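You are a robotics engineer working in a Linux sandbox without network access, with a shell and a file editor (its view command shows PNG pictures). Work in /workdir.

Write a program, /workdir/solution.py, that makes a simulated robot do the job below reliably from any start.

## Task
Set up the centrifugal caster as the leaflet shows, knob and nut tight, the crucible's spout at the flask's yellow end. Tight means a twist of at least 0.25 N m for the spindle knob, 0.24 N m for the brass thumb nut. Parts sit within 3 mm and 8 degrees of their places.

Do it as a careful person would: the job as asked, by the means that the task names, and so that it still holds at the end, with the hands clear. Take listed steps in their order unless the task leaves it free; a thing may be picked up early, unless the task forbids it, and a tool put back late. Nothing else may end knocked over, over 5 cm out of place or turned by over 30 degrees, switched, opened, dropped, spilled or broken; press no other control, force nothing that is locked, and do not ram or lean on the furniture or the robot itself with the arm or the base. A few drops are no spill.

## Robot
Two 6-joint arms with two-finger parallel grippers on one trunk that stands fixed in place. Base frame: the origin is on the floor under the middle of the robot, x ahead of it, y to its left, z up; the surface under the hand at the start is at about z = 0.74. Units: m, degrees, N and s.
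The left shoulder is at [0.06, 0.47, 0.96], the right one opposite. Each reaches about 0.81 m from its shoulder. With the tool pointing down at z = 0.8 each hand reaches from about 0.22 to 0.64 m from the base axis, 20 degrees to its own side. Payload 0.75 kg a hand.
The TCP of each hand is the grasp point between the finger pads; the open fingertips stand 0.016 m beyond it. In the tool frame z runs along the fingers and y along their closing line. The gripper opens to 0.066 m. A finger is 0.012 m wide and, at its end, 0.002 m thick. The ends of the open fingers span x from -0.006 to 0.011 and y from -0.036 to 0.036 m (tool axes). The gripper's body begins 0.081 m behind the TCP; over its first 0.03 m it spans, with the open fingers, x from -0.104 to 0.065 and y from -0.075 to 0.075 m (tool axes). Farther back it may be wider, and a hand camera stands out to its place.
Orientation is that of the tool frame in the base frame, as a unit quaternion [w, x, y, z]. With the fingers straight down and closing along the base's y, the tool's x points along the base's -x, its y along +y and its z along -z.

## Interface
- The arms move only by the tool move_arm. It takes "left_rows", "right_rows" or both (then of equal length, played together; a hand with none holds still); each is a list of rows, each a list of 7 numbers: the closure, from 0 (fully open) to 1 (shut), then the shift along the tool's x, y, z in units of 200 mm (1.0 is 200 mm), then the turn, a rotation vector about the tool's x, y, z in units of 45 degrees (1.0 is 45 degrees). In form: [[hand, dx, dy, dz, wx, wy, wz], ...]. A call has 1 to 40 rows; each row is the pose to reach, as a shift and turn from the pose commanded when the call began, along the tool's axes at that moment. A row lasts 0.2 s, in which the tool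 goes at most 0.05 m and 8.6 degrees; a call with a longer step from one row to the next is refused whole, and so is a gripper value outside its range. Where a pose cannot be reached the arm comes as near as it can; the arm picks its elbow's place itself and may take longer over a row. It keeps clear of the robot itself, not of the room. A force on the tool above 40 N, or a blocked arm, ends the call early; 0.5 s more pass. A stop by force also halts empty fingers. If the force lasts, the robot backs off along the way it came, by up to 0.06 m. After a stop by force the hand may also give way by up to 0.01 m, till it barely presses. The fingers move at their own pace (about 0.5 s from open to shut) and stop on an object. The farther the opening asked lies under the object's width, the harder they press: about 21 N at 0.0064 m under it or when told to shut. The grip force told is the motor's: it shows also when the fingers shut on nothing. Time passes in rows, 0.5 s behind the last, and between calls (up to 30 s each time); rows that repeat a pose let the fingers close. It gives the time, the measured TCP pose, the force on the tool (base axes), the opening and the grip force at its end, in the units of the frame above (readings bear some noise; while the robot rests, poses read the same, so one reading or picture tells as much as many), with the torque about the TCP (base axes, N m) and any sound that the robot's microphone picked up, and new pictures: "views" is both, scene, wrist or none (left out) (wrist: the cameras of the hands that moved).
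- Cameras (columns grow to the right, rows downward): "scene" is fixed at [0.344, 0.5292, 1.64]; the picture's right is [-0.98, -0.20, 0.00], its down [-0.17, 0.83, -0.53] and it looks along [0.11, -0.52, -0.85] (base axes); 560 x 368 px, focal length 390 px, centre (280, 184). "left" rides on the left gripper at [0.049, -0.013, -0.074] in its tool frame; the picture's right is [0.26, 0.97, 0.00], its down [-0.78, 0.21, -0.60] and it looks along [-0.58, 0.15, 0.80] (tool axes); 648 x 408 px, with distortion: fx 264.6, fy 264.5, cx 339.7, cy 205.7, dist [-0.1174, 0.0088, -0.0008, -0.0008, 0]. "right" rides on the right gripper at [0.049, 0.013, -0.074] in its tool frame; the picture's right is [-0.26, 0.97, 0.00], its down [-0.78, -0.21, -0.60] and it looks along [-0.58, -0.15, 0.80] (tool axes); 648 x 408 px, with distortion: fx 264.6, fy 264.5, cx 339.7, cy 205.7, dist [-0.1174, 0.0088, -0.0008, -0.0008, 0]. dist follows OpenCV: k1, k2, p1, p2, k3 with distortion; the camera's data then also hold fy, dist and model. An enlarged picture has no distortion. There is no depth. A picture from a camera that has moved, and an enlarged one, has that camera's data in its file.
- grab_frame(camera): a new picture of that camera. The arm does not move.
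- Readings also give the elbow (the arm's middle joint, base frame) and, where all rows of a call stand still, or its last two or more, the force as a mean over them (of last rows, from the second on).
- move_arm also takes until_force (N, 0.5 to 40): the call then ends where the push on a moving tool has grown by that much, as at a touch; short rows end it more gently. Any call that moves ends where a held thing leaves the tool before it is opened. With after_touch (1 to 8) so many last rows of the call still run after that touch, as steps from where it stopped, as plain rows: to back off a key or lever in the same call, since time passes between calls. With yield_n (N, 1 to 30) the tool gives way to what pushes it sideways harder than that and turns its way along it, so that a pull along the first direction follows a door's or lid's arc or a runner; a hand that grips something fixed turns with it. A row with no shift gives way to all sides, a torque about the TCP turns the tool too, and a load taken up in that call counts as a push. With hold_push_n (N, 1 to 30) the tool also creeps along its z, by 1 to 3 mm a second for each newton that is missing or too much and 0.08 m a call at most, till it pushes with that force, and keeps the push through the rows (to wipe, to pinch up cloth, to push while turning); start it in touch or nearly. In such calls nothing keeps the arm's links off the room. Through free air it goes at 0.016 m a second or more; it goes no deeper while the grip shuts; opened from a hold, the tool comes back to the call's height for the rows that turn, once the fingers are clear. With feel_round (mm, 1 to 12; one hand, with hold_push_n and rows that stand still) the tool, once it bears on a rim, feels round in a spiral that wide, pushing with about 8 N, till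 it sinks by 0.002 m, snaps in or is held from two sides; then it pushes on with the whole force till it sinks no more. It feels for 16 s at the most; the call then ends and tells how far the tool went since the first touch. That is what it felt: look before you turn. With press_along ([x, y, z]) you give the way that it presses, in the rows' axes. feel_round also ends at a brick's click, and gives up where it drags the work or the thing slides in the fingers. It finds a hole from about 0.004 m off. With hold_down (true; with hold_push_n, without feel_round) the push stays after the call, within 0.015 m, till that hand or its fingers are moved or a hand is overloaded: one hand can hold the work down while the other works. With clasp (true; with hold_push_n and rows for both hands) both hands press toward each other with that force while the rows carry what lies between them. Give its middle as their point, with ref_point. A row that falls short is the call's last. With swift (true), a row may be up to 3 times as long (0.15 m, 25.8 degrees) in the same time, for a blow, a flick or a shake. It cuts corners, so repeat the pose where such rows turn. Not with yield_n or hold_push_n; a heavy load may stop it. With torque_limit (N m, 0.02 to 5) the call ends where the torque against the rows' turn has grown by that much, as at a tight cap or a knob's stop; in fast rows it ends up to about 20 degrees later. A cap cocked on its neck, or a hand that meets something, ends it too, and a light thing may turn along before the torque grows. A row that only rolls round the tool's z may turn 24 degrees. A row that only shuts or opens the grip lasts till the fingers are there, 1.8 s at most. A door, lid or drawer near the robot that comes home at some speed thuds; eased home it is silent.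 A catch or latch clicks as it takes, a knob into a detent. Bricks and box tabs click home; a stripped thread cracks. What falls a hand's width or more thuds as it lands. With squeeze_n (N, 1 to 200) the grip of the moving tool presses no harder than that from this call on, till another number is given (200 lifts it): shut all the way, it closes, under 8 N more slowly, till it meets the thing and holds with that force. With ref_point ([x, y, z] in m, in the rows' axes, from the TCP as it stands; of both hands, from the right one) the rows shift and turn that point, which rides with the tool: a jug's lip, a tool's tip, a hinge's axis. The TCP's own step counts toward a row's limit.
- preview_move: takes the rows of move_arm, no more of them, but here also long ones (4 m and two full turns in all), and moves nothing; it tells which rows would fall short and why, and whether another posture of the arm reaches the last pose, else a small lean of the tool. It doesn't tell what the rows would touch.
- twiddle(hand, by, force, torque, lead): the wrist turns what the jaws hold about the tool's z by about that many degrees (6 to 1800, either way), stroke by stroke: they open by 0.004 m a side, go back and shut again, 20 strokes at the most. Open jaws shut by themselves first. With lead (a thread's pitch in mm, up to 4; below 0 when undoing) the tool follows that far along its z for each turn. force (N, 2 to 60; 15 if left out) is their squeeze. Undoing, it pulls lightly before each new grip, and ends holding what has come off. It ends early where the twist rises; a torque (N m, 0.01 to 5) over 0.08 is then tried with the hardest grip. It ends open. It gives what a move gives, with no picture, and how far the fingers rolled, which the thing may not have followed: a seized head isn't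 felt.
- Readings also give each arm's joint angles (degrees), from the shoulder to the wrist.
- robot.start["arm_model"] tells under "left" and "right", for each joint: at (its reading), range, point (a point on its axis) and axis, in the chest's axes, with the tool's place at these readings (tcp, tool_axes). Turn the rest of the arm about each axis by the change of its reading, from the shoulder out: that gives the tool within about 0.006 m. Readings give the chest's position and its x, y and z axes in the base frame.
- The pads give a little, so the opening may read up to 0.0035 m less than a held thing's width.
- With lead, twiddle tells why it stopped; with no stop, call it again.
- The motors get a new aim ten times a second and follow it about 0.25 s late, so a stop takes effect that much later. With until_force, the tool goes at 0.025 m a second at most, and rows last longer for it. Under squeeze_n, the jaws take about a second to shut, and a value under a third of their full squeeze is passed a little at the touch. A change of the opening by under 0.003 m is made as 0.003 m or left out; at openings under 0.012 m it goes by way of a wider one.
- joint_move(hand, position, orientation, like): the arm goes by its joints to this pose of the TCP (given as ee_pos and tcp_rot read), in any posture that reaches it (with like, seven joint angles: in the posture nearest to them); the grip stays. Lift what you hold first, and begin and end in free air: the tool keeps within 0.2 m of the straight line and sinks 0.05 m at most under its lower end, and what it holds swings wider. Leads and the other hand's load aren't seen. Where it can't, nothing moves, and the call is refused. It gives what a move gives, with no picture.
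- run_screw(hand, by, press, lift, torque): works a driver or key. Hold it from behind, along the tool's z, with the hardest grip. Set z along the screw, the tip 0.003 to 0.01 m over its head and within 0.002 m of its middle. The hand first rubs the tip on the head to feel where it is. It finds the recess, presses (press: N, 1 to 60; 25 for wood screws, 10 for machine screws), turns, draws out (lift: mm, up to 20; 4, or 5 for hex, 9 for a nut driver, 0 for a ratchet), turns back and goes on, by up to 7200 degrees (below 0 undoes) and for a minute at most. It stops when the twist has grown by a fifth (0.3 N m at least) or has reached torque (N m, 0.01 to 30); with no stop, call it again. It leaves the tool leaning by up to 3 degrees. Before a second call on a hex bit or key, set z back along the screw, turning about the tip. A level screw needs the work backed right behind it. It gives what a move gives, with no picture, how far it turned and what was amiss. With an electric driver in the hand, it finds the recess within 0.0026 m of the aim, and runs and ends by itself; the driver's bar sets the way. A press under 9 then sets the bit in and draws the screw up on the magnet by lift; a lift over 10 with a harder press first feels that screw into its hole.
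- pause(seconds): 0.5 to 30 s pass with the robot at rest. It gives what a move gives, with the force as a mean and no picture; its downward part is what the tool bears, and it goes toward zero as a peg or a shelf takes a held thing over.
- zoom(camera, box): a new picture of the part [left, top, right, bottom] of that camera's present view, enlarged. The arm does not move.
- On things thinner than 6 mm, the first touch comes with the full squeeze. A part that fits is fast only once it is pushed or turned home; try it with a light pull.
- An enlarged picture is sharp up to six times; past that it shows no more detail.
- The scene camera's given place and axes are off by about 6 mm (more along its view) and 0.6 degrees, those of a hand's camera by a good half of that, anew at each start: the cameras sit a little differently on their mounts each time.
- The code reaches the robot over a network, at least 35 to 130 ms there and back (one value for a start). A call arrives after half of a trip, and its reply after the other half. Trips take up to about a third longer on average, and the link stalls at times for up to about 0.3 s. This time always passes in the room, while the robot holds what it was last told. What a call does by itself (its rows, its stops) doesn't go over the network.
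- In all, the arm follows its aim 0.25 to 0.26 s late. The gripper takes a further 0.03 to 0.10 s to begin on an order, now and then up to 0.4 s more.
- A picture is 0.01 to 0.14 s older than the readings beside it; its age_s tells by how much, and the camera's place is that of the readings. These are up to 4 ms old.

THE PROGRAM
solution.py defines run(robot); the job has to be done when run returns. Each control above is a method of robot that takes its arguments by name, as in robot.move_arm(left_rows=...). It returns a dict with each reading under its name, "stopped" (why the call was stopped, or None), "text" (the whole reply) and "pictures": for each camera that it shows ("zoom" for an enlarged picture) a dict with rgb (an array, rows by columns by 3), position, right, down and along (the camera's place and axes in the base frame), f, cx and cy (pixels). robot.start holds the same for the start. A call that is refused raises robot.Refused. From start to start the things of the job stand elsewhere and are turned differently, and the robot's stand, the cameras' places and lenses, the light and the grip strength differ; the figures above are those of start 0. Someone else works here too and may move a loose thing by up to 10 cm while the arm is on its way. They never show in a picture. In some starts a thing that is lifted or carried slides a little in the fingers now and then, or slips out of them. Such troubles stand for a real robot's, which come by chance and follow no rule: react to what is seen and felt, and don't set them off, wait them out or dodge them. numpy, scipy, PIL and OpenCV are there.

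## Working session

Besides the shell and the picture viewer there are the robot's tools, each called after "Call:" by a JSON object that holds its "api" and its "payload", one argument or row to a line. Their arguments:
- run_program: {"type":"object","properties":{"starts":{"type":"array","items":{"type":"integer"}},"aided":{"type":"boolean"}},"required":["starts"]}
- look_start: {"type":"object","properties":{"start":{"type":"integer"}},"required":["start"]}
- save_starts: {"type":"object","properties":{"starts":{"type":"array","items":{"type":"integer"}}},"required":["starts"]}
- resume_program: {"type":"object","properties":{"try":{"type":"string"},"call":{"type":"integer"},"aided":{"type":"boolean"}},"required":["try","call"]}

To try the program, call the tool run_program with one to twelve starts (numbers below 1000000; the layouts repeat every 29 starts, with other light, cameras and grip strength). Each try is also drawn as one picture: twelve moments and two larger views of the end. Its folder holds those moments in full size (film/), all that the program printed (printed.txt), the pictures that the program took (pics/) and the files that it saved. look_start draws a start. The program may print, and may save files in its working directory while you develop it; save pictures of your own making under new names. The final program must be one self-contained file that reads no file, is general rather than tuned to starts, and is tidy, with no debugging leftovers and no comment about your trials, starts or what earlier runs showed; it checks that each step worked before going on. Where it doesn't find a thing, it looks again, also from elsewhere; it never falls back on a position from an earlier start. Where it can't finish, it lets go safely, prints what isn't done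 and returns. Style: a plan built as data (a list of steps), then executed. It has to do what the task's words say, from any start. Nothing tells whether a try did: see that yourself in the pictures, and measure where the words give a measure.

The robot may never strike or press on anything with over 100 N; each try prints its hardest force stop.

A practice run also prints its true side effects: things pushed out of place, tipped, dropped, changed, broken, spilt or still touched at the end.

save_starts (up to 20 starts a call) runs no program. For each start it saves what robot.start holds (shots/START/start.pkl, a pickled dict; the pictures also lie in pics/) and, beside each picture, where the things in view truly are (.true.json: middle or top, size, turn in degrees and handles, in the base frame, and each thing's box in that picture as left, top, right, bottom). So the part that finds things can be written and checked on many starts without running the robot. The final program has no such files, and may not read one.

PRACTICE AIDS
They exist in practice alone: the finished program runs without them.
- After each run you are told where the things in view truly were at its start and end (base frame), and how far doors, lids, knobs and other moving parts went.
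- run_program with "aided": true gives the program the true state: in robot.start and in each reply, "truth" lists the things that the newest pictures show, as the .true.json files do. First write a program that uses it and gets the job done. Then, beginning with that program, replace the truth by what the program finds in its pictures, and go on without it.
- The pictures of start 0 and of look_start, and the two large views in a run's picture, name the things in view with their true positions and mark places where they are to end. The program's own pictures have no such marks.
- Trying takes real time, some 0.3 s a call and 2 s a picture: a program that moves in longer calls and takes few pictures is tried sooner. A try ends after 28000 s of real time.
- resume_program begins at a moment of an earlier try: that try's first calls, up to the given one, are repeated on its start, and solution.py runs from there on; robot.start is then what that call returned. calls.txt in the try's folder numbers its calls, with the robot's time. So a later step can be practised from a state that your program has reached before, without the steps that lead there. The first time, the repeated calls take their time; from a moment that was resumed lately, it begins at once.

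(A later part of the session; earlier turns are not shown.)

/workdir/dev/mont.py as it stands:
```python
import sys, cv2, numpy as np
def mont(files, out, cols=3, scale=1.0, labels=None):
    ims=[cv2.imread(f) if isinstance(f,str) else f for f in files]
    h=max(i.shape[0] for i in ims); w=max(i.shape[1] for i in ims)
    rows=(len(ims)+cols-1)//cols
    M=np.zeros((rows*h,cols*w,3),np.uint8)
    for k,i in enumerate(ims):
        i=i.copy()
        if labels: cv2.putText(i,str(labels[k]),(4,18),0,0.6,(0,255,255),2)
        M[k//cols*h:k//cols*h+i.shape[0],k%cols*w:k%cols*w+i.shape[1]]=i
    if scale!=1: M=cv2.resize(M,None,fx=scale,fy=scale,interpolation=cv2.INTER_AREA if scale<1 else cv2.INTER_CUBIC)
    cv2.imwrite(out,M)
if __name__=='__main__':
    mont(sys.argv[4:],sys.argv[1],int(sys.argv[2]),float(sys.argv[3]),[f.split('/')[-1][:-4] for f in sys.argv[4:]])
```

```bash
cd /workdir && cat src/f_find.py src/g_place.py
```

```text
# ------------------------------------------------------------------ finding things on the bench

CELL = 2.5 * MM
GRID = np.stack(np.meshgrid(np.arange(0.1, 0.85, CELL), np.arange(-0.65, 0.65, CELL), indexing="ij"), -1)
TINT = np.array([[1 / 3, 1 / 3, 1 / 3], [1, -1, 0], [0, 1, -1]], np.float32)


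def flattened(T, z=BENCH):
    return pose((T[0, 3], T[1, 3], z), rz(yaw_of(T)))


def covered(picture, carrier, bodies):
    """The pixels that these bodies take up, and a little more."""
    mask = np.zeros(picture.rgb.shape[:2], np.uint8)
    for body in bodies:
        for solid in body.shape.solids:
            corners = apply(in_camera(picture, carrier, body), solid.corners)
            if corners[:, 2].max() > 0.02:
                cv2.fillConvexPoly(mask, cv2.convexHull(picture.project(corners).astype(np.int32)), 1)
    return cv2.dilate(mask, np.ones((5, 5), np.uint8)) > 0


def likeness(tints, tint):
    leeway = np.array([0.28, 0.05 + 0.25 * abs(tint[1]), 0.05 + 0.25 * abs(tint[2])], np.float32)
    return np.exp(-0.5 * (((tints - np.float32(tint)) / leeway) ** 2).sum(-1))


class PlanView:
    """A picture laid out on the bench as tints, without what the `known` bodies take up."""

    def __init__(self, picture, carrier, known):
        camera = carrier @ picture.mount
        self.eye = camera[:3, 3]
        points = apply(inv(camera), np.dstack([GRID, np.full(GRID.shape[:2], BENCH)]))
        uv = picture.project(points).astype(np.float32)
        free = cv2.remap(np.uint8(~covered(picture, carrier, known)), uv, None, cv2.INTER_NEAREST) > 0
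        self.seen = free & picture.shows(uv) & (norm(GRID - self.eye[:2]) < 1.5 * (self.eye[2] - BENCH))
        tints = cv2.remap(picture.tone, uv, None, cv2.INTER_LINEAR) @ TINT.T
        plain = self.seen & (norm(tints[..., 1:]) < 0.15) & (tints[..., 0] > 4.4)
        self.bench = np.median(tints[plain], 0) if plain.any() else np.float32([5, 0, 0])
        self.tints = (tints - self.bench) * self.seen[..., None]
        around = cv2.medianBlur(np.uint8((self.tints[..., 0] * 100 + 128).clip(0, 255)), 41) / 100 - 1.28
        self.odd = 1 - np.exp(-((self.tints[..., 0] - around) / 0.1) ** 2 - (norm(self.tints[..., 1:]) / 0.1) ** 2)

    def guesses(self, kind, most=4):
        """For each patch that has the tint and size of this kind, the poses that would explain it."""
        middle, (length, width) = np.array(kind.patch[:3]) * MM, np.array(kind.patch[3:]) * MM
        nearer = 1 - middle[2] / (self.eye[2] - BENCH)
        like = np.float32(likeness(self.tints, kind.tint) * self.odd - 0.25) * self.seen
        count = int(np.ceil((120 if length > 0.2 else 36) / kind.symmetry))
        yaws = np.arange(count) * 2 * np.pi / kind.symmetry / count
        half = int((np.hypot(length, width) / 2 + 0.02) / CELL / nearer)
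        cells = np.stack(np.mgrid[-half:half + 1, -half:half + 1], -1) * CELL * nearer
        scores = []
        for yaw in yaws:
            out = (abs(cells @ rz(yaw)[:2, :2]) - (length / 2, width / 2)).max(-1)
            inner, ring = out <= 0, (out > 3 * MM) & (out < 14 * MM)
            scores.append(cv2.filter2D(like, -1, np.float32(inner / inner.sum() - ring / ring.sum())))
        best = np.max(scores, 0)
        for _ in range(most):
            cell = np.unravel_index(best.argmax(), best.shape)
            if best[cell] < 0.15:
                return
            spot = np.r_[self.eye[:2] + (GRID[cell] - self.eye[:2]) * nearer, BENCH + middle[2]]
            yield [pose(spot, rz(yaw)) @ pose(-middle) for yaw, score in zip(yaws, scores)
                   if score[cell] > 0.75 * best[cell]]
            best[norm(GRID - GRID[cell]) < 0.02 + width / 2] = 0


def snap(picture, carrier, body, poses, screens, reach):
    """Give the body the best of these poses, shifted by up to `reach` onto the picture's edges."""
    best, camera = (-1.0, poses[0]), carrier @ picture.mount
    for body.T in poses:
        points, uv, normal = outline(picture, carrier, body, screens, 120)
        if len(points) > 15:
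            scale = picture.f / np.median(apply(in_camera(picture, carrier, body), points)[:, 2])
            shift, score = best_shift(picture, uv, normal, reach * scale, max(1, round(1.4 * MM * scale)))
            axes = picture.mount if body.held else camera
            if score > best[0]:
                best = score, pose(axes[:3, :2] @ shift / scale) @ body.T
    body.T = best[1]
    return best[0]


def share_seen(picture, carrier, body, screens):
    eye = inv(in_camera(picture, carrier, body))[:3, 3]
    facing = body.shape.facing(eye)[:, :3]
    whole = (~body.shape.hides(eye, facing, -0.15 * MM)).sum()
    return len(outline(picture, carrier, body, screens, len(facing))[0]) / max(whole, 1)


# ------------------------------------------------------------------ what is where

FLASK_ON_REST = 6 * MM
VIEWS = [(0.36, 0.10), (0.22, 0.12), (0.47, 0.15), (0.52, 0.30), (0.36, 0.32), (0.22, 0.33),
         (0.29, 0.02), (0.42, 0.23), (0.29, 0.22), (0.56, 0.42), (0.42, 0.45)]


def resting_height(body):
    return BENCH + FLASK_ON_REST * (body.name == "flask")


class Workplace:
    """The two hands and all that they have seen."""

    def __init__(self, robot):
        self.hands = [Hand(robot, side) for side in ("left", "right")]
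        self.base, self.rest = None, None
        self.loose, self.fitted = [], []
        self.oriented = set()

    def things(self):
        return [body for body in [self.base, self.rest] + self.loose + self.fitted if body and not body.held]

    def screens(self, hand):
        return [hand.jaws()] + [hand.held] * bool(hand.held) + self.things()

    # -------------------------------------------------------------- moving clear of things

    def gap_around(self, T, shape, skip=None, far=0.03):
        """The room between a shape at T and the things."""
        skin = apply(T, shape.skin)
        for thing in self.things():
            theirs = apply(thing.T, thing.shape.skin)
            if thing is not skip and (skin.min(0) < theirs.max(0) + far).all() \
                    and (theirs.min(0) < skin.max(0) + far).all():
                far = thing.shape.distance(apply(inv(thing.T), skin), far)
                far = shape.distance(apply(inv(T), theirs), far)
        return far

    def headroom(self, points):
        """The room over the bench and over what may stand beyond the parts: the leaflet's slope
        behind them and low things beside them."""
        x, y, z = points.T
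        back = np.full(len(points), self.base.T[0, 3] + 0.085)
        for thing in self.things():
            corners = apply(thing.T, thing.shape.corners)
            cx, cy, _ = corners[corners[:, 0].argmax()]
            back = np.maximum(back, cx - 0.3 * abs(y - cy))
        beside = 0.045 * (abs(y - self.base.T[1, 3]) > 0.41)
        return np.minimum(z - BENCH - beside, 0.45 * (z - BENCH - np.clip(1.9 * (x - back), -1, 0.27))).min()

    def clearance(self, T, opening, skip=None):
        """The room around the fingers and around the rest of the gripper."""
        fingers = self.gap_around(T, jaws_shape(round(opening / MM)), skip)
        return fingers, min(self.gap_around(T, GRIPPER), self.headroom(apply(T, GRIPPER.skin)))

    def crossing(self, hand, start, goal):
        """Poses from one to the other that are in reach, turning either way round, or None."""
        spin = Rotation.from_matrix(goal[:3, :3] @ start[:3, :3].T).as_quat()
        short = wrap(2 * np.arctan2(spin[2], spin[3]))
        for angle in (short, short - np.copysign(2 * np.pi, short)):
            rest = rotvec((rz(angle) @ start[:3, :3]).T @ goal[:3, :3])
            count = int(max(norm(wrist_of(goal) - wrist_of(start)) / 0.03, (abs(angle) + norm(rest)) / (6 * DEG))) + 2
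            poses = [pose(wrist_of(start) * (1 - t) + wrist_of(goal) * t, rz(angle * t) @ start[:3, :3] @ turn(rest * t))
                     @ pose(UP * HAND) for t in np.linspace(0, 1, count)]
            path = np.array([hand.readings_for(T) for T in poses])
            if (abs(np.clip(path, *JOINT_RANGE) - path)[1:, 3:] == 0).all() and abs(np.diff(path, axis=0)).max() < 1:
                return poses
        if not hand.held:
            first, last = hand.readings_for(start), hand.readings_for(goal)
            return [hand.true_pose(q) for q in np.linspace(first, last, int(abs(last - first).max() / (5 * DEG)) + 2)]

    def passes(self, hand, T, room):
        jaws = jaws_shape(round(hand.gap / MM))
        if min(*self.clearance(T, hand.gap), self.headroom(apply(T, jaws.corners))) < room:
            return False
        part = hand.held
        return not part or min(self.gap_around(T @ part.T, part.shape),
                               self.headroom(apply(T @ part.T, part.shape.corners))) >= room

    def travel(self, hand, goal):
        """Up, across at the lowest height that clears everything, and down to the goal."""
        for other in self.hands:
            if other is not hand and goal is not hand.home and norm((other.T - other.home)[:3, 3]) > 0.06:
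                self.travel(other, other.home)
        start = hand.T
        for height in np.arange(min(start[2, 3], goal[2, 3]), 1.12, 0.02):
            ends = [raised(T, max(0, height - T[2, 3])) for T in (start, goal)]
            poses = self.crossing(hand, *ends)
            if poses and (not self.base or all(self.passes(hand, T, 0.016) for T in poses)):
                down = np.linspace(ends[1][2, 3] - goal[2, 3], 0, int((ends[1][2, 3] - goal[2, 3]) / 0.02) + 2)
                hand.follow(hand.line(ends[0], 0.03) + poses + [raised(goal, dz) for dz in down])
                return
        raise Trouble(f"the {hand.side} hand has no clear way")

    # -------------------------------------------------------------- looking

    def measure(self, hand, picture, free, reach, start=None):
        """Fit the bodies and the hand's pose to a picture; keep the result if the first body fits."""
        bodies, before = list(free), [body.T for body in free]
        carrier, covariance = fit([picture], hand.T, slack(8, 8, 2.5, 2.5), free, self.screens(hand), reach, start)
        if bodies[0].support < 0.55 or bodies[0].seen < 40:
            for body, body.T in zip(bodies, before):
                pass
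            return False
        hand.learn(carrier, 6 * covariance[:6, :6] + np.diag(slack(0.1, 0.1, 0.05, 0.05) ** 2))
        change = covariance[6:, :6] @ np.linalg.solve(covariance[:6, :6], between(carrier, hand.T))
        for body, x in zip(bodies, change.reshape(-1, 6)):
            body.T = body.T @ step(x)
        return True

    def look(self, hand, free, doubt, focus=None):
        """Look closely at the first of these bodies, which may seem off by `doubt`, and at what is held."""
        target = next(iter(free))
        focus = apply(target.T, target.shape.corners) if focus is None else focus
        points = apply(inv(hand.T), focus)
        if hand.held:
            near = apply(hand.held.T, hand.held.shape.skin)
            points = np.vstack([points, near[norm(near) < 0.07]])
        picture = hand.picture(points, doubt + 3 * MM)
        if hand.held:
            self.find_held(hand, picture)
        expected, middle = target.T, focus.mean(0)
        ray = middle - (hand.T @ hand.mount)[:3, 3]
        start = None
        if doubt > 3 * MM:
            spins = (0,) if target.kind.symmetry == ROUND or doubt < 8 * MM else (-4 * DEG, 0, 4 * DEG)
            depths = np.linspace(-doubt, doubt, 2 * int(doubt / norm(ray) * 25) + 3) * 0.7
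            snap(picture, hand.T, target, [pose(middle + unit(ray) * depth, rz(spin)) @ pose(-middle) @ expected
                                           for depth, spin in product(depths, spins)], self.screens(hand), doubt)
            start, target.T = expected @ inv(target.T) @ hand.T, expected
        return self.measure(hand, picture, free, 3.5 * MM * picture.f / norm(ray), start)

    def find_held(self, hand, picture):
        """Measure how the part sits in the fingers, where it may have slid or swung."""
        part, screens = hand.held, self.screens(hand)
        if hand.gap < hand.grasp.width - 6 * MM or hand.gap < 0.5 * MM:
            raise Trouble(f"the {part.name} is not in the fingers")
        before, results = part.T, []
        for swings in (None, (0,), (-6, -3, 3, 6), (-24, -18, -12, 12, 18, 24)):
            if swings:
                snap(picture, hand.T, part, [pose(PAD, ry(a * DEG)) @ pose(-PAD) @ before for a in swings],
                     screens, 8 * MM)
            for reach in (20, 8):
                fit([picture], hand.T, slack(), {part: slack(2, 2, 3, 3 * (part.kind.symmetry < ROUND))},
                    screens, reach)
            results.append((part.support, part.T))
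            if part.support > 0.75:
                break
        part.support, part.T = max(results, key=lambda result: result[0])
        if part.support < 0.4:
            part.T = before
            raise Trouble(f"the {part.name} does not show in the fingers")

    def sight(self, hand, part, doubt, focus=None):
        """Look closely at a part that lies on the bench."""
        return self.look(hand, {part: slack(15, 0.2, 0.1, 8 * (part.kind.symmetry < ROUND))}, doubt, focus)

    # -------------------------------------------------------------- searching

    def search(self, hand, picture, name):
        """The thing of this name that the picture shows and a closer look confirms, or None."""
        screens, kind, found = self.screens(hand), KINDS[name], []
        view = PlanView(picture, hand.T, [body for body in screens if body is not self.rest])
        if self.base:
            view.seen &= (abs(GRID - self.base.T[:2, 3] + (0.1, 0)) < (0.38, 0.45)).all(-1)
        for poses in view.guesses(kind, 8):
            body = Body(name, poses[0])
            score = snap(picture, hand.T, body, [raised(T, resting_height(body) - BENCH) for T in poses], screens, 0.01)
            if score > (0.25 if kind.tint == GREEN else 0.42) and share_seen(picture, hand.T, body, screens) > 0.6:
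                found.append((score, body))
        for _, body in sorted(found, key=lambda guess: -guess[0])[:3]:
            close = hand.picture(apply(inv(hand.T) @ body.T, body.shape.corners), 0.012)
            if self.confirm(hand, close, body, screens, view.bench):
                return body, close
        return None, None

    def confirm(self, hand, picture, body, screens, bench):
        """Whether the body, or the body turned end for end, has the picture's edges and its own tint."""
        middle = pose(np.array([body.kind.patch[0], 0, 0]) * MM * (body.name != "flask"))
        turns = (0, np.pi) if body.kind.symmetry == 1 else (0,)
        guess, results = body.T, []
        for angle in turns:
            snap(picture, hand.T, body, [guess @ middle @ pose(R=rz(angle + a * DEG)) @ inv(middle)
                                         for a in (-6, -3, -1.5, 0, 1.5, 3, 6)], screens, 0.012)
            for reach in (14, 7):
                fit([picture], hand.T, slack(), {body: slack(8, 8, 3, 4)}, screens, reach)
            results.append((body.support, body.T))
        body.support, body.T = max(results, key=lambda result: result[0])
        x, y, z, length, width = np.array(body.kind.patch) * MM
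        spots = [(x + a * length, y + b * width, z) for a, b in product(np.linspace(-0.42, 0.42, 8), repeat=2)]
        uv = picture.project(apply(in_camera(picture, hand.T, body), spots))
        u, v = uv[picture.shows(uv)].astype(int).T
        tinted = (likeness(picture.tone[v, u] @ TINT.T - bench, body.kind.tint) > 0.2).sum() > 0.25 * len(spots)
        lies = abs(body.T[2, 3] - resting_height(body)) < (0.025 if self.base else 0.07) and tilt_of(body.T) < 12 * DEG
        return body.support > 0.6 and tinted and lies

    def orient(self, hand, picture):
        """Set the hand's readings right by the caster's base, where the picture shows it."""
        if hand in self.oriented:
            if share_seen(picture, hand.T, self.base, self.screens(hand)) > 0.5:
                self.look(hand, {self.base: slack()}, 0.015)
            return
        known = self.base, self.rest, self.loose
        self.base, self.rest, self.loose = None, None, []
        seen, close = self.search(hand, picture, "base")
        self.base, self.rest, self.loose = known
        if seen:
            if not self.base:
                level = flattened(seen.T) @ inv(seen.T) @ hand.T
                self.base = Body("base", flattened(pose(wrist_of(hand.T) - wrist_of(level)) @ seen.T))
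            ends = round(wrap(yaw_of(self.base.T) - yaw_of(seen.T)) / np.pi)
            start = self.base.T @ inv(seen.T @ pose(R=rz(ends * np.pi))) @ hand.T
            if self.measure(hand, close, {self.base: slack()}, 6, start):
                self.oriented.add(hand)

    def survey(self, names, near=None):
        """Look from one place after another till these things are found. Gives what is still missing."""
        names = list(names)
        views = [(hand, pose((x, y * hand.sign, 1.02), DOWN)) for part in (VIEWS[:3], VIEWS[3:6], VIEWS[6:])
                 for hand in self.hands for x, y in part]
        if near is not None:
            views.sort(key=lambda view: norm(view[1][:2, 3] + (0.08, 0) - near[:2]))
        for hand, view in views:
            if not names and hand in self.oriented:
                continue
            hand.grip(WIDEST)
            self.travel(hand, view)
            if hand.mount is hand.told_mount and not hand.calibrate():
                continue
            picture = hand.picture()
            self.orient(hand, picture)
            for name in list(names) * (hand in self.oriented):
                body, _ = self.search(hand, picture, name)
                if body:
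                    eye = (hand.T @ hand.mount)[:3, 3]
                    ray = body.T[:3, 3] - eye
                    body.T = pose(eye + ray * (resting_height(body) - eye[2]) / ray[2], rz(yaw_of(body.T)))
                    if self.gap_around(body.T, body.shape, self.rest) > -5 * MM:
                        self.loose.append(body)
                        names.remove(name)
                        if name == "flask" and not self.rest:
                            self.rest = Body("rest", flattened(body.T), shape=Shape(8).box(-35, 35, -36, 36, 0, 12))
        return names
```

```bash
cd /workdir && cat src/h_grasp.py dev/lib.py dev/tr.py; python3 dev/tr.py | head -40
```

```text
# ------------------------------------------------------------------ choosing grasps

# Where the fingers take a part, in its own frame (mm, degrees): the place, the headings that they may
# lean toward, the part's width there, the height of the lowest fingertip, the opening to come with,
# how far they may cant, and a cost.
Pinch = namedtuple("Pinch", "x y headings width tip opening cant cost")
PINCHES = {
    "arm": [Pinch(24, 0, (0, 180), 40, 2, 58, 0, 0)],
    "collar": [Pinch(0, 0, (0,), 32, 2, 52, 0, 0)],
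    "knob": [Pinch(0, 0, (22.5,), 38.8, 5, 58, 0, 0)],
    "large weight": [Pinch(0, 0, (0,), 52, 2.5, 66, 0, 0)],
    "small weight": [Pinch(0, 0, (0,), 40, 2.5, 58, 0, 0)],
    "nut": [Pinch(0, 0, (15,), 30, 3, 50, 0, 0)],
    "carriage": [Pinch(0, 0, (0,), 49.6, 3, 66, 0, 0), Pinch(29.6, 0, (90, -90), 4.3, 9.5, 22, 0, 1.5)],
    "cradle": [Pinch(0, 0, (0,), 56, 6, 66, 0, 0), Pinch(0, 12, (90, -90), 40, 2.5, 50, 0, 0.5)],
    "crucible": [Pinch(2, 0, (0, 180), 38, 14, 56, 0, 0), Pinch(-23.7, 0, (90, -90), 4.5, 24, 18, 0, 1.5)],
    "flask": [Pinch(0, 0, (0, 180), 50, 18, 66, 0, 0)],
}
PAD = np.array([3.5, 0, 10]) * MM
LEANS = np.arange(-24, 49, 4) * DEG
Grasp = namedtuple("Grasp", "G width opening lean cost")
Move = namedtuple("Move", "cost hand grasp goal")


def grasp_for(pinch, heading, lean, cant=0.0):
    """G is the tool's pose in the part's frame."""
    R = tool_turn(heading, lean, cant)
    tips = oblong(-1.3, 8.7, -pinch.opening / 2, pinch.opening / 2, 15) @ R.T
    G = pose(np.r_[(pinch.x, pinch.y) - (R @ PAD)[:2] / MM, pinch.tip - tips[:, 2].min()] * MM, R)
    cost = pinch.cost + ((lean / DEG - 10) / 30) ** 2 + (cant / DEG / 6) ** 2
    return Grasp(G, pinch.width * MM, pinch.opening * MM, lean, cost)


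def grasps(name):
    return [grasp_for(pinch, heading * DEG, lean, cant * DEG) for pinch in PINCHES[name]
            for heading, lean, cant in product(pinch.headings, LEANS, range(-pinch.cant, pinch.cant + 1, 4))]


def stances(hand, part, grasp, T, lift):
    """The poses like T in which the hand reaches the part with this grasp, by their cost."""
    count = min(part.kind.symmetry, 24)
    alike = [T @ pose(R=rz(2 * np.pi * k / count)) for k in range(count)]
    costs = [hand.strain(A @ grasp.G) for A in alike]
    costs = [cost if cost == np.inf else max(cost, hand.strain(raised(A @ grasp.G, lift))) for cost, A in zip(costs, alike)]
    return sorted(((cost, A) for cost, A in zip(costs, alike) if cost < np.inf), key=lambda stance: stance[0])


def roomiest(place, part, grasp, options):
    """Of these stances the cheapest, counting tight room around the gripper as a cost."""
    best = np.inf, None
    own = min(GRIPPER.distance(apply(inv(grasp.G), part.shape.skin)), part.shape.distance(apply(grasp.G, GRIPPER.skin)))
    for cost, T in options:
        if cost < best[0]:
            fingers, body = place.clearance(T @ grasp.G, grasp.opening, part)
            body = min(body, own)
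            if fingers > 0.5 * MM and body > 3 * MM:
                cost += (max(0, 0.016 - body) / 0.008) ** 2 + (max(0, 0.006 - fingers) / 0.005) ** 2
                best = min(best, (cost, T), key=lambda stance: stance[0])
    return best


def best_move(place, part, start, goal, lift, hands=None):
    """The cheapest way to take a part from `start` (None: from anywhere) to `goal` in one grasp."""
    options = []
    for hand, grasp in product(hands or place.hands, grasps(part.name)):
        ends = stances(hand, part, grasp, goal, lift)
        begins = ends and ([(0, None)] if start is None else stances(hand, part, grasp, start, 0.04))
        if begins:
            options.append((grasp.cost + 0.5 * begins[0][0] + ends[0][0], hand, grasp, begins, ends))
    best = Move(np.inf, None, None, None)
    for least, hand, grasp, begins, ends in sorted(options, key=lambda option: option[0]):
        if least < best.cost:
            putting, end = roomiest(place, part, grasp, ends)
            if grasp.cost + putting < best.cost:
                taking, begin = (0, None) if start is None else roomiest(place, part, grasp, begins)
                if grasp.cost + 0.5 * taking + putting < best.cost:
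                    G = grasp.G if start is None else inv(start) @ begin @ grasp.G
                    goal_for_part = end @ grasp.G @ inv(G)
                    best = Move(grasp.cost + 0.5 * taking + putting, hand, grasp._replace(G=G), goal_for_part)
    return best


import glob,json,pickle,sys,os,time
sys.path.insert(0,'/workdir/dev')
from mont import mont
for _f in sorted(glob.glob('/workdir/src/*.py')): exec(compile(open(_f).read(),_f,'exec'),globals())
np.set_printoptions(precision=4,suppress=True,linewidth=180)
def load(f):
    d=json.load(open(f[:-4]+'.json')); d={k:(np.array(v) if isinstance(v,list) else v) for k,v in d.items()}
    d['rgb']=cv2.imread(f)[...,::-1].copy(); return d
def draw(pic,carrier,bodies,screens=(),s=2,gain=1.4):
    im=cv2.resize(np.clip(pic.rgb[...,::-1]*float(gain),0,255).astype(np.uint8),None,fx=s,fy=s,interpolation=cv2.INTER_CUBIC)
    cols=[(0,255,255),(255,0,255),(255,255,0),(0,128,255),(0,255,0)]
    for k,b in enumerate(bodies):
        _,uv,_=outline(pic,carrier,b,list(bodies)+list(screens),900)
        for u,v in (uv+.5)*s-.5: cv2.circle(im,(int(u*16),int(v*16)),12 if s>1 else 6,cols[k%5],-1,cv2.LINE_AA if s>1 else 8,4)
    return im
def backproj(d,uv,z):
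    C=camera_pose(d); uv=np.array(uv,float); r=np.c_[(uv-[d['cx'],d['cy']])/d['f'],np.ones(len(uv))]@C[:3,:3].T
    return C[:3,3]+r*((z-C[2,3])/r[:,2])[:,None]
def runlog(run):
    L=pickle.load(open(f'/workdir/runs/{run}/log.pkl','rb')); fs=sorted(glob.glob(f'/workdir/runs/{run}/pics/*_zoom.png'),key=lambda f:int(f.split('/')[-1].split('_')[0])); k=0; last=L[0][2]
    for n,a,r in L:
        if 'left_ee_pos' in r: last=r
        if n=='zoom': r['file']=fs[k]; r['last']=last; k+=1
    return L
def rpose(r,h): return pose(r[h+'_ee_pos'],Rotation.from_quat(r[h+'_tcp_rot'],scalar_first=True).as_matrix())
def plot(series,title='',w=520,h=380,xl=None,yl=None,line=False):
    im=np.full((h,w,3),255,np.uint8); X=np.concatenate([np.ravel(s[0]) for s in series]);Y=np.concatenate([np.ravel(s[1]) for s in series])
    xl=xl or (X.min(),X.max()+1e-9); yl=yl or (Y.min(),Y.max()+1e-9)
    f=lambda x,y:(int(40+(x-xl[0])/(xl[1]-xl[0])*(w-50)),int(h-20-(y-yl[0])/(yl[1]-yl[0])*(h-40)))
    def ticks(a,b):
        s=10**np.floor(np.log10((b-a)/4)); s*=max(k for k in (1,2,5) if k*s<=(b-a)/4*1.001); return np.arange(np.ceil(a/s),np.floor(b/s)+1)*s
    for x in ticks(*xl): cv2.line(im,f(x,yl[0]),f(x,yl[1]),(220,220,220)); cv2.putText(im,'%g'%round(x,6),(f(x,0)[0]-10,h-5),0,0.4,(0,0,0))
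    for y in ticks(*yl): cv2.line(im,f(xl[0],y),f(xl[1],y),(220,220,220)); cv2.putText(im,'%g'%round(y,6),(2,f(0,y)[1]+4),0,0.4,(0,0,0))
    cols=[(200,0,0),(0,0,220),(0,150,0),(0,150,220),(180,0,180),(150,150,0),(0,0,0),(120,120,120)]
    for k,(x,y) in enumerate(series):
        P=[f(a,b) for a,b in zip(x,y)]
        for p in P: cv2.circle(im,p,2,cols[k%8],-1)
        if line and P: cv2.polylines(im,[np.array(P)],False,cols[k%8])
    cv2.putText(im,title,(45,14),0,0.5,(0,0,0)); return im
def runlog(run):
    L=pickle.load(open(f'/workdir/runs/{run}/log.pkl','rb')); last=L[0][2]
    fs=sorted([f for f in glob.glob(f'/workdir/runs/{run}/pics/*.png') if not os.path.basename(f).startswith('000_')],key=lambda f:int(f.split('/')[-1].split('_')[0])); k=0
    for c in last['pictures']: last['pictures'][c]['rgb']=np.zeros((408,648,3),np.uint8)
    for n,a,r in L:
        if 'left_ee_pos' in r: last=r
        if n in ('zoom','grab_frame'): r['file']=fs[k]; r['last']=last; k+=1
    return L
from types import SimpleNamespace as NS
KIND={'caster arm':'arm','spindle collar':'collar','large counterweight':'large weight','small counterweight':'small weight','crucible carriage':'carriage','crucible':'crucible','flask cradle':'cradle','plaster flask':'flask','spindle knob':'knob','brass thumb nut':'nut'}
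def tpose(t):
    k=KIND[t['name']]; T=pose([*t['centre'][:2],t['foot_top_z'][0]],rz(t['yaw']*DEG))
    if k=='arm': T=T@pose([-16*MM,0,0])
    if k=='crucible': T=T@pose([-7*MM,0,0])
    if k=='flask': T[2,3]=t['centre'][2]-0.025; T=T@pose(R=rz(90*DEG))
    return T
import json,sys,pickle
def truth(i):
    T=[]
    for c in ['scene','left','right']:
        for t in json.load(open(f'/workdir/shots/{i}/pics/000_{c}.true.json'))['things']:
            if not any(u['name']==t['name'] and u['centre']==t['centre'] for u in T): T.append(t)
    return T
if __name__=='__main__':
  for i in range(31):
    T=truth(i)
    d=pickle.load(open(f'/workdir/shots/{i}/start.pkl','rb'))
    print(i,' '.join(f"{t['name'].split()[0][:2]+t['name'].split()[-1][:3]}({t['centre'][0]:.2f},{t['centre'][1]:.2f}{','+str(int(t['yaw'])) if t['name'] in ('caster arm',) else ''})" for t in T), T[0]['foot_top_z'][0])
0 caarm(0.36,0.12,-87) spcol(0.60,0.30) lacou(0.46,0.18) lacou(0.68,0.25) smcou(0.52,0.27) crcar(0.37,-0.23) crcru(0.46,-0.22) flcra(0.52,-0.31) plfla(0.68,-0.20) spkno(0.52,0.35) brnut(0.45,0.29) 0.74
1 caarm(0.35,-0.23,-88) spcol(0.48,0.04) lacou(0.60,0.20) lacou(0.56,0.05) smcou(0.37,0.05) crcar(0.46,-0.26) crcru(0.49,-0.36) flcra(0.65,-0.11) plfla(0.61,-0.33) spkno(0.36,0.17) brnut(0.28,0.09) pirin(0.45,-0.56) grrin(0.50,-0.56) pirin(0.40,-0.56) grrin(0.55,-0.56) pirin(0.35,-0.56) 0.74
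2 caarm(0.28,-0.03,-94) spcol(0.32,0.19) lacou(0.53,0.25) lacou(0.64,0.14) smcou(0.52,0.16) crcar(0.43,-0.23) crcru(0.47,-0.32) flcra(0.39,-0.11) plfla(0.60,-0.21) spkno(0.34,0.29) brnut(0.39,0.18) pirin(0.35,-0.47) pirin(0.40,-0.47) 0.74
3 caarm(0.34,-0.01,-89) spcol(0.35,0.23) lacou(0.65,0.14) lacou(0.47,0.16) smcou(0.58,0.28) crcar(0.57,-0.20) crcru(0.36,-0.33) flcra(0.51,-0.38) plfla(0.47,-0.18) spkno(0.40,0.30) brnut(0.32,0.32) flres(0.47,-0.18) pirin(0.40,-0.47) 0.74
4 caarm(0.24,-0.02,-98) spcol(0.45,0.26) lacou(0.47,0.17) lacou(0.35,0.11) smcou(0.37,0.27) crcar(0.41,-0.22) crcru(0.31,-0.27) flcra(0.29,-0.37) plfla(0.52,-0.23) spkno(0.49,0.33) brnut(0.23,0.29) flres(0.52,-0.23) lelea(0.67,0.05) pirin(0.35,-0.47) pirin(0.30,-0.47) pirin(0.40,-0.47) 0.74
5 caarm(0.25,0.04,-90) spcol(0.31,0.03) lacou(0.57,0.11) lacou(0.37,0.17) smcou(0.34,0.26) crcar(0.31,-0.29) crcru(0.34,-0.18) flcra(0.58,-0.09) plfla(0.48,-0.31) spkno(0.47,0.29) brnut(0.25,0.28) flres(0.48,-0.31) pirin(0.35,-0.47) pirin(0.30,-0.47) pirin(0.40,-0.47) grrin(0.45,-0.47) 0.74
6 caarm(0.59,0.16,105) spcol(0.38,0.29) lacou(0.27,0.33) lacou(0.53,0.39) smcou(0.33,0.11) crcar(0.37,-0.09) crcru(0.35,-0.25) flcra(0.56,-0.14) plfla(0.46,-0.20) spkno(0.41,0.38) brnut(0.44,0.30) flres(0.46,-0.20) pirin(0.35,-0.41) pirin(0.30,-0.41) pirin(0.40,-0.41) grrin(0.45,-0.41) 0.74
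7 caarm(0.30,0.09,-89) spcol(0.36,0.17) lacou(0.56,0.41) lacou(0.59,0.29) smcou(0.39,0.26) crcar(0.33,-0.13) crcru(0.32,-0.28) flcra(0.39,-0.04) plfla(0.61,-0.13) spkno(0.47,0.38) brnut(0.31,0.37) flres(0.61,-0.13) pirin(0.35,-0.36) pirin(0.40,-0.36) grrin(0.35,-0.41) blrin(0.40,-0.41) 0.74
8 caarm(0.34,0.01,-86) spcol(0.49,0.29) lacou(0.49,0.19) lacou(0.64,0.18) smcou(0.50,-0.09) crcar(0.31,-0.27) crcru(0.41,-0.34) flcra(0.49,-0.21) plfla(0.59,-0.26) spkno(0.41,0.23) brnut(0.31,0.25) pirin(0.35,-0.41) pirin(0.40,-0.41) pirin(0.45,-0.41) 0.74
9 caarm(0.39,-0.09,-91) spcol(0.44,0.20) lacou(0.33,0.13) lacou(0.52,0.16) smcou(0.66,0.13) crcar(0.67,-0.12) crcru(0.48,-0.29) flcra(0.38,-0.34) plfla(0.61,-0.29) spkno(0.49,0.29) brnut(0.40,0.25) pirin(0.40,-0.47) flres(0.61,-0.29) pirin(0.45,-0.47) pirin(0.50,-0.47) grrin(0.40,-0.52) 0.74
10 caarm(0.51,-0.06,172) spcol(0.41,0.10) lacou(0.39,0.21) lacou(0.63,0.35) smcou(0.64,0.21) crcar(0.67,-0.22) crcru(0.45,-0.27) flcra(0.39,-0.18) plfla(0.56,-0.23) spkno(0.55,0.20) brnut(0.39,0.33) 0.74
11 caarm(0.53,0.13,179) spcol(0.35,0.02) lacou(0.59,0.22) lacou(0.58,0.30) smcou(0.36,0.23) crcar(0.42,-0.07) crcru(0.36,-0.34) flcra(0.38,-0.20) plfla(0.47,-0.24) spkno(0.44,0.32) brnut(0.46,0.25) flres(0.47,-0.24) pirin(0.40,-0.47) knnut(0.57,0.67) pirin(0.45,-0.47) pirin(0.50,-0.47) 0.74
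12 caarm(0.28,0.08,-92) spcol(0.38,0.18) lacou(0.37,0.30) lacou(0.57,0.25) smcou(0.60,0.16) crcar(0.56,-0.10) crcru(0.34,-0.15) flcra(0.48,-0.31) plfla(0.44,-0.16) spkno(0.50,0.33) brnut(0.29,0.29) flres(0.44,-0.16) pirin(0.35,-0.41) pirin(0.40,-0.41) pirin(0.45,-0.41) 0.74
13 caarm(0.33,0.10,88) lacou(0.46,0.26) lacou(0.54,0.26) smcou(0.64,0.25) crcar(0.51,-0.09) crcru(0.31,-0.16) flcra(0.64,-0.14) plfla(0.47,-0.24) spkno(0.42,0.36) brnut(0.35,0.34) flres(0.47,-0.24) pirin(0.35,-0.41) pirin(0.40,-0.41) grrin(0.35,-0.47) blrin(0.40,-0.47) 0.74
14 caarm(0.32,-0.02,-82) spcol(0.40,0.06) lacou(0.62,0.14) lacou(0.51,-0.20) smcou(0.41,-0.14) crcar(0.69,-0.30) crcru(0.38,-0.36) flcra(0.62,-0.19) plfla(0.53,-0.33) spkno(0.46,0.16) brnut(0.43,0.25) flres(0.53,-0.33) pirin(0.35,-0.52) pirin(0.40,-0.52) pirin(0.45,-0.52) grrin(0.35,-0.56) 0.74
15 caarm(0.30,-0.11,-98) spcol(0.36,0.24) lacou(0.47,0.10) lacou(0.60,0.18) smcou(0.58,0.08) crcar(0.38,-0.36) crcru(0.46,-0.33) flcra(0.31,-0.44) plfla(0.59,-0.29) spkno(0.37,0.16) brnut(0.27,0.29) flres(0.59,-0.29) pirin(0.35,-0.52) pirin(0.40,-0.52) 0.74
16 caarm(0.29,-0.20,105) spcol(0.53,0.12) lacou(0.32,0.07) lacou(0.47,0.04) smcou(0.59,-0.06) crcar(0.26,-0.44) crcru(0.38,-0.47) flcra(0.47,-0.28) plfla(0.52,-0.38) spkno(0.33,0.16) brnut(0.24,0.17) flres(0.52,-0.38) pirin(0.30,-0.56) pirin(0.35,-0.56) pirin(0.40,-0.56) 0.74
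17 caarm(0.38,0.04,97) spcol(0.64,0.12) lacou(0.50,0.19) lacou(0.38,0.27) smcou(0.63,0.24) crcar(0.36,-0.32) crcru(0.37,-0.23) flcra(0.56,-0.10) plfla(0.55,-0.25) spkno(0.46,0.27) brnut(0.37,0.37) flres(0.55,-0.25) pirin(0.40,-0.41) pirin(0.45,-0.41) pirin(0.50,-0.41) 0.74
18 caarm(0.39,-0.15,8) spcol(0.43,0.14) lacou(0.34,0.12) lacou(0.28,-0.01) smcou(0.46,0.20) crcar(0.48,-0.38) crcru(0.37,-0.28) flcra(0.28,-0.32) plfla(0.52,-0.27) spkno(0.37,0.28) brnut(0.26,0.23) flres(0.52,-0.27) pirin(0.35,-0.47) pirin(0.40,-0.47) grrin(0.45,-0.47) pirin(0.30,-0.47) 0.74
19 caarm(0.41,0.02,-81) spcol(0.48,0.25) lacou(0.38,0.24) lacou(0.51,0.17) smcou(0.65,0.16) crcar(0.51,-0.12) crcru(0.45,-0.31) flcra(0.65,-0.30) plfla(0.53,-0.22) spkno(0.61,0.28) brnut(0.46,0.32) flres(0.53,-0.22) 0.74
20 caarm(0.34,0.01,-83) spcol(0.35,0.29) lacou(0.44,0.12) lacou(0.60,0.27) smcou(0.54,0.18) crcar(0.59,-0.13) crcru(0.47,-0.23) flcra(0.48,-0.10) plfla(0.65,-0.27) spkno(0.49,0.35) brnut(0.41,0.32) pirin(0.40,-0.41) grrin(0.40,-0.47) blrin(0.45,-0.47) grrin(0.55,-0.41) flres(0.65,-0.27) 0.74
21 caarm(0.29,-0.08,90) spcol(0.38,0.03) lacou(0.67,0.21) lacou(0.59,0.10) smcou(0.50,0.05) crcar(0.41,-0.26) crcru(0.38,-0.39) flcra(0.37,-0.06) plfla(0.56,-0.41) spkno(0.39,0.18) brnut(0.31,0.22) knnut(0.53,0.56) uphal(0.57,0.65) knnut(0.61,0.56) flres(0.56,-0.41) pirin(0.35,-0.56) 0.74
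22 caarm(0.25,0.01,103) spcol(0.44,0.10) lacou(0.59,0.24) lacou(0.37,0.09) smcou(0.56,0.14) crcar(0.25,-0.23) crcru(0.29,-0.44) flcra(0.34,-0.25) plfla(0.53,-0.29) spkno(0.38,0.25) brnut(0.29,0.21) flres(0.53,-0.29) pirin(0.35,-0.52) pirin(0.30,-0.52) lelea(0.74,-0.16) pirin(0.40,-0.52) 0.74
23 caarm(0.39,-0.15,-86) spcol(0.61,0.15) lacou(0.53,0.16) lacou(0.41,0.09) smcou(0.41,0.19) crcar(0.62,-0.20) crcru(0.52,-0.42) flcra(0.51,-0.20) plfla(0.49,-0.32) spkno(0.55,0.26) brnut(0.42,0.28) flres(0.49,-0.32) pirin(0.40,-0.52) pirin(0.45,-0.52) pirin(0.50,-0.52) grrin(0.40,-0.56) 0.74
24 caarm(0.30,-0.15,-90) spcol(0.29,0.07) lacou(0.36,0.12) lacou(0.38,0.03) smcou(0.57,-0.15) crcar(0.31,-0.39) crcru(0.39,-0.46) flcra(0.40,-0.24) plfla(0.46,-0.35) spkno(0.45,0.19) brnut(0.26,0.16) flres(0.46,-0.35) pirin(0.35,-0.56) pirin(0.40,-0.56) pirin(0.30,-0.56) grrin(0.45,-0.56) 0.74
25 caarm(0.31,-0.01,-97) spcol(0.32,0.22) lacou(0.46,0.30) lacou(0.51,0.21) smcou(0.40,-0.05) crcar(0.46,-0.17) crcru(0.30,-0.29) flcra(0.54,-0.08) plfla(0.65,-0.22) spkno(0.53,0.33) brnut(0.33,0.31) pirin(0.35,-0.41) pirin(0.40,-0.41) pirin(0.45,-0.41) grrin(0.50,-0.41) grrin(0.35,-0.47) 0.74
26 caarm(0.36,-0.00,-89) spcol(0.49,0.19) lacou(0.34,0.36) lacou(0.66,0.30) smcou(0.54,0.25) crcar(0.46,-0.09) crcru(0.49,-0.29) flcra(0.44,0.12) plfla(0.65,-0.16) spkno(0.41,0.25) brnut(0.35,0.24) pirin(0.40,-0.41) pirin(0.45,-0.41) flres(0.65,-0.16) pirin(0.50,-0.41) 0.74
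27 caarm(0.39,-0.02,-84) spcol(0.62,0.32) lacou(0.42,0.20) lacou(0.59,0.20) smcou(0.38,0.39) crcar(0.59,-0.09) crcru(0.39,-0.29) flcra(0.48,-0.17) plfla(0.67,-0.25) spkno(0.52,0.30) brnut(0.40,0.30) 0.74
28 caarm(0.35,0.14,-114) spcol(0.46,0.36) lacou(0.64,0.41) lacou(0.56,0.30) smcou(0.63,0.20) crcar(0.56,-0.01) crcru(0.32,-0.10) flcra(0.60,-0.13) plfla(0.45,-0.15) spkno(0.34,0.35) brnut(0.28,0.40) flres(0.45,-0.15) pirin(0.35,-0.32) pirin(0.40,-0.32) pirin(0.45,-0.32) grrin(0.35,-0.36) 0.74
29 caarm(0.36,0.12,-87) spcol(0.60,0.30) lacou(0.46,0.18) lacou(0.68,0.25) smcou(0.52,0.27) crcar(0.37,-0.23) crcru(0.46,-0.22) flcra(0.52,-0.31) plfla(0.68,-0.20) spkno(0.52,0.35) brnut(0.45,0.29) pirin(0.40,-0.41) pirin(0.45,-0.41) pirin(0.50,-0.41) grrin(0.40,-0.47) blrin(0.45,-0.47) 0.74
30 caarm(0.35,-0.23,-88) spcol(0.48,0.04) lacou(0.60,0.20) lacou(0.56,0.05) smcou(0.37,0.05) crcar(0.46,-0.26) crcru(0.49,-0.36) flcra(0.65,-0.11) plfla(0.61,-0.33) spkno(0.36,0.17) brnut(0.28,0.09) 0.74
```

Call:
{"api": "run_program", "payload": {
  "starts": [4,6,10],
  "aided": true
}}

```text
start 4: the program ran to its end; ended at 76 s after 52 calls; force stops 0; side effects: none; picture: runs/013_start4/film.png
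truly, at the start (base frame, m): caster arm middle [0.244, -0.024, 0.773], turned -98.0 degrees; spindle collar middle [0.446, 0.256, 0.745], turned -66.0 degrees; large counterweight middle [0.471, 0.171, 0.746], turned -82.0 degrees; large counterweight middle [0.347, 0.107, 0.746], turned 145.0 degrees; small counterweight middle [0.37, 0.271, 0.746], turned -114.0 degrees; crucible carriage middle [0.414, -0.223, 0.748], turned 111.0 degrees; crucible middle [0.307, -0.272, 0.758], turned -110.0 degrees; flask cradle middle [0.292, -0.368, 0.752], turned -126.0 degrees; plaster flask middle [0.523, -0.23, 0.771], turned -119.0 degrees; spindle knob middle [0.487, 0.329, 0.75], turned 119.0 degrees; brass thumb nut middle [0.232, 0.291, 0.747], turned -29.0 degrees; flask rest middle [0.524, -0.229, 0.746], turned -119.0 degrees; leaflet middle [0.671, 0.051, 0.873], turned -94.0 degrees; pink wax ring middle [0.35, -0.465, 0.765], turned 0.0 degrees; pink wax ring middle [0.3, -0.465, 0.765], turned 0.0 degrees; pink wax ring middle [0.4, -0.465, 0.765], turned 0.0 degrees
truly, at the end (base frame, m): caster arm middle [0.244, -0.024, 0.773], turned -98.0 degrees; spindle collar middle [0.446, 0.256, 0.745], turned -66.0 degrees; large counterweight middle [0.471, 0.171, 0.746], turned -82.0 degrees; large counterweight middle [0.347, 0.107, 0.746], turned 145.0 degrees; small counterweight middle [0.37, 0.271, 0.746], turned -114.0 degrees; crucible carriage middle [0.414, -0.223, 0.748], turned 111.0 degrees; crucible middle [0.307, -0.272, 0.758], turned -110.0 degrees; flask cradle middle [0.292, -0.368, 0.752], turned -126.0 degrees; plaster flask middle [0.523, -0.23, 0.771], turned -119.0 degrees; spindle knob middle [0.487, 0.329, 0.75], turned 119.0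 degrees; brass thumb nut middle [0.232, 0.291, 0.747], turned -29.0 degrees; pink wax ring middle [0.35, -0.465, 0.765], turned 0.0 degrees; pink wax ring middle [0.4, -0.465, 0.765], turned 0.0 degrees; pink wax ring middle [0.3, -0.465, 0.765], turned 0.0 degrees; green wax ring middle [0.45, -0.465, 0.764], turned 0.0 degrees; blue wax ring middle [0.35, -0.515, 0.764], turned 0.0 degrees
missing [] cpu 19.024393777

start 6: the program ran to its end; ended at 36 s after 32 calls; force stops 0; side effects: none; picture: runs/013_start6/film.png
truly, at the start (base frame, m): caster arm middle [0.586, 0.163, 0.773], turned 105.0 degrees; spindle collar middle [0.383, 0.288, 0.745], turned -11.0 degrees; large counterweight middle [0.274, 0.334, 0.746], turned 65.0 degrees; large counterweight middle [0.532, 0.386, 0.746], turned 99.0 degrees; small counterweight middle [0.334, 0.108, 0.746], turned 14.0 degrees; crucible carriage middle [0.368, -0.093, 0.748], turned 131.0 degrees; crucible middle [0.35, -0.248, 0.758], turned 176.0 degrees; flask cradle middle [0.564, -0.137, 0.752], turned -9.0 degrees; plaster flask middle [0.457, -0.203, 0.771], turned -116.0 degrees; spindle knob middle [0.413, 0.375, 0.75], turned -168.0 degrees; brass thumb nut middle [0.444, 0.302, 0.747], turned 14.0 degrees; flask rest middle [0.457, -0.202, 0.746], turned -116.0 degrees; pink wax ring middle [0.35, -0.415, 0.765], turned 0.0 degrees; pink wax ring middle [0.3, -0.415, 0.765], turned 0.0 degrees; pink wax ring middle [0.4, -0.415, 0.765], turned 0.0 degrees; green wax ring middle [0.45, -0.415, 0.764], turned 0.0 degrees
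truly, at the end (base frame, m): caster arm middle [0.586, 0.163, 0.773], turned 105.0 degrees; spindle collar middle [0.383, 0.288, 0.745], turned -11.0 degrees; large counterweight middle [0.274, 0.334, 0.746], turned 65.0 degrees; large counterweight middle [0.532, 0.386, 0.746], turned 99.0 degrees; small counterweight middle [0.334, 0.108, 0.746], turned 14.0 degrees; crucible carriage middle [0.368, -0.093, 0.748], turned 131.0 degrees; crucible middle [0.35, -0.248, 0.758], turned 176.0 degrees; flask cradle middle [0.564, -0.137, 0.752], turned -9.0 degrees; plaster flask middle [0.457, -0.203, 0.771], turned -116.0 degrees; spindle knob middle [0.413, 0.375, 0.75], turned -168.0 degrees; brass thumb nut middle [0.444, 0.302, 0.747], turned 14.0 degrees; flask rest middle [0.457, -0.202, 0.746], turned -116.0 degrees; pink wax ring middle [0.35, -0.415, 0.765], turned 0.0 degrees; pink wax ring middle [0.4, -0.415, 0.765], turned 0.0 degrees; pink wax ring middle [0.3, -0.415, 0.765], turned 0.0 degrees; green wax ring middle [0.45, -0.415, 0.764], turned 0.0 degrees
missing [] cpu 12.107043477000001

start 10: the program ran to its end; ended at 129 s after 65 calls; force stops 0; side effects: none; picture: runs/013_start10/film.png
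truly, at the start (base frame, m): caster arm middle [0.506, -0.059, 0.773], turned 172.0 degrees; spindle collar middle [0.41, 0.105, 0.745], turned 72.0 degrees; large counterweight middle [0.387, 0.207, 0.746], turned -103.0 degrees; large counterweight middle [0.627, 0.355, 0.746], turned 32.0 degrees; small counterweight middle [0.642, 0.212, 0.746], turned -53.0 degrees; crucible carriage middle [0.669, -0.221, 0.748], turned 143.0 degrees; crucible middle [0.447, -0.271, 0.758], turned 85.0 degrees; flask cradle middle [0.392, -0.181, 0.752], turned 30.0 degrees; plaster flask middle [0.565, -0.225, 0.771], turned -70.0 degrees; spindle knob middle [0.553, 0.2, 0.75], turned -77.0 degrees; brass thumb nut middle [0.392, 0.328, 0.747], turned 77.0 degrees
truly, at the end (base frame, m): caster arm middle [0.506, -0.059, 0.773], turned 172.0 degrees; spindle collar middle [0.41, 0.105, 0.745], turned 72.0 degrees; large counterweight middle [0.387, 0.207, 0.746], turned -103.0 degrees; large counterweight middle [0.627, 0.355, 0.746], turned 32.0 degrees; crucible carriage middle [0.669, -0.221, 0.748], turned 143.0 degrees; crucible middle [0.447, -0.271, 0.758], turned 85.0 degrees; flask cradle middle [0.392, -0.181, 0.752], turned 30.0 degrees; plaster flask middle [0.565, -0.225, 0.771], turned -70.0 degrees; spindle knob middle [0.553, 0.2, 0.75], turned -77.0 degrees; brass thumb nut middle [0.392, 0.328, 0.747], turned 77.0 degrees; flask rest middle [0.565, -0.224, 0.746], turned -70.0 degrees; pink wax ring middle [0.45, -0.415, 0.765], turned 0.0 degrees; pink wax ring middle [0.5, -0.415, 0.765], turned 0.0 degrees; green wax ring middle [0.45, -0.465, 0.764], turned 0.0 degrees; blue wax ring middle [0.5, -0.465, 0.764], turned 0.0 degrees; green wax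 ring middle [0.65, -0.415, 0.764], turned 0.0 degrees
missing [] cpu 39.418013122
```

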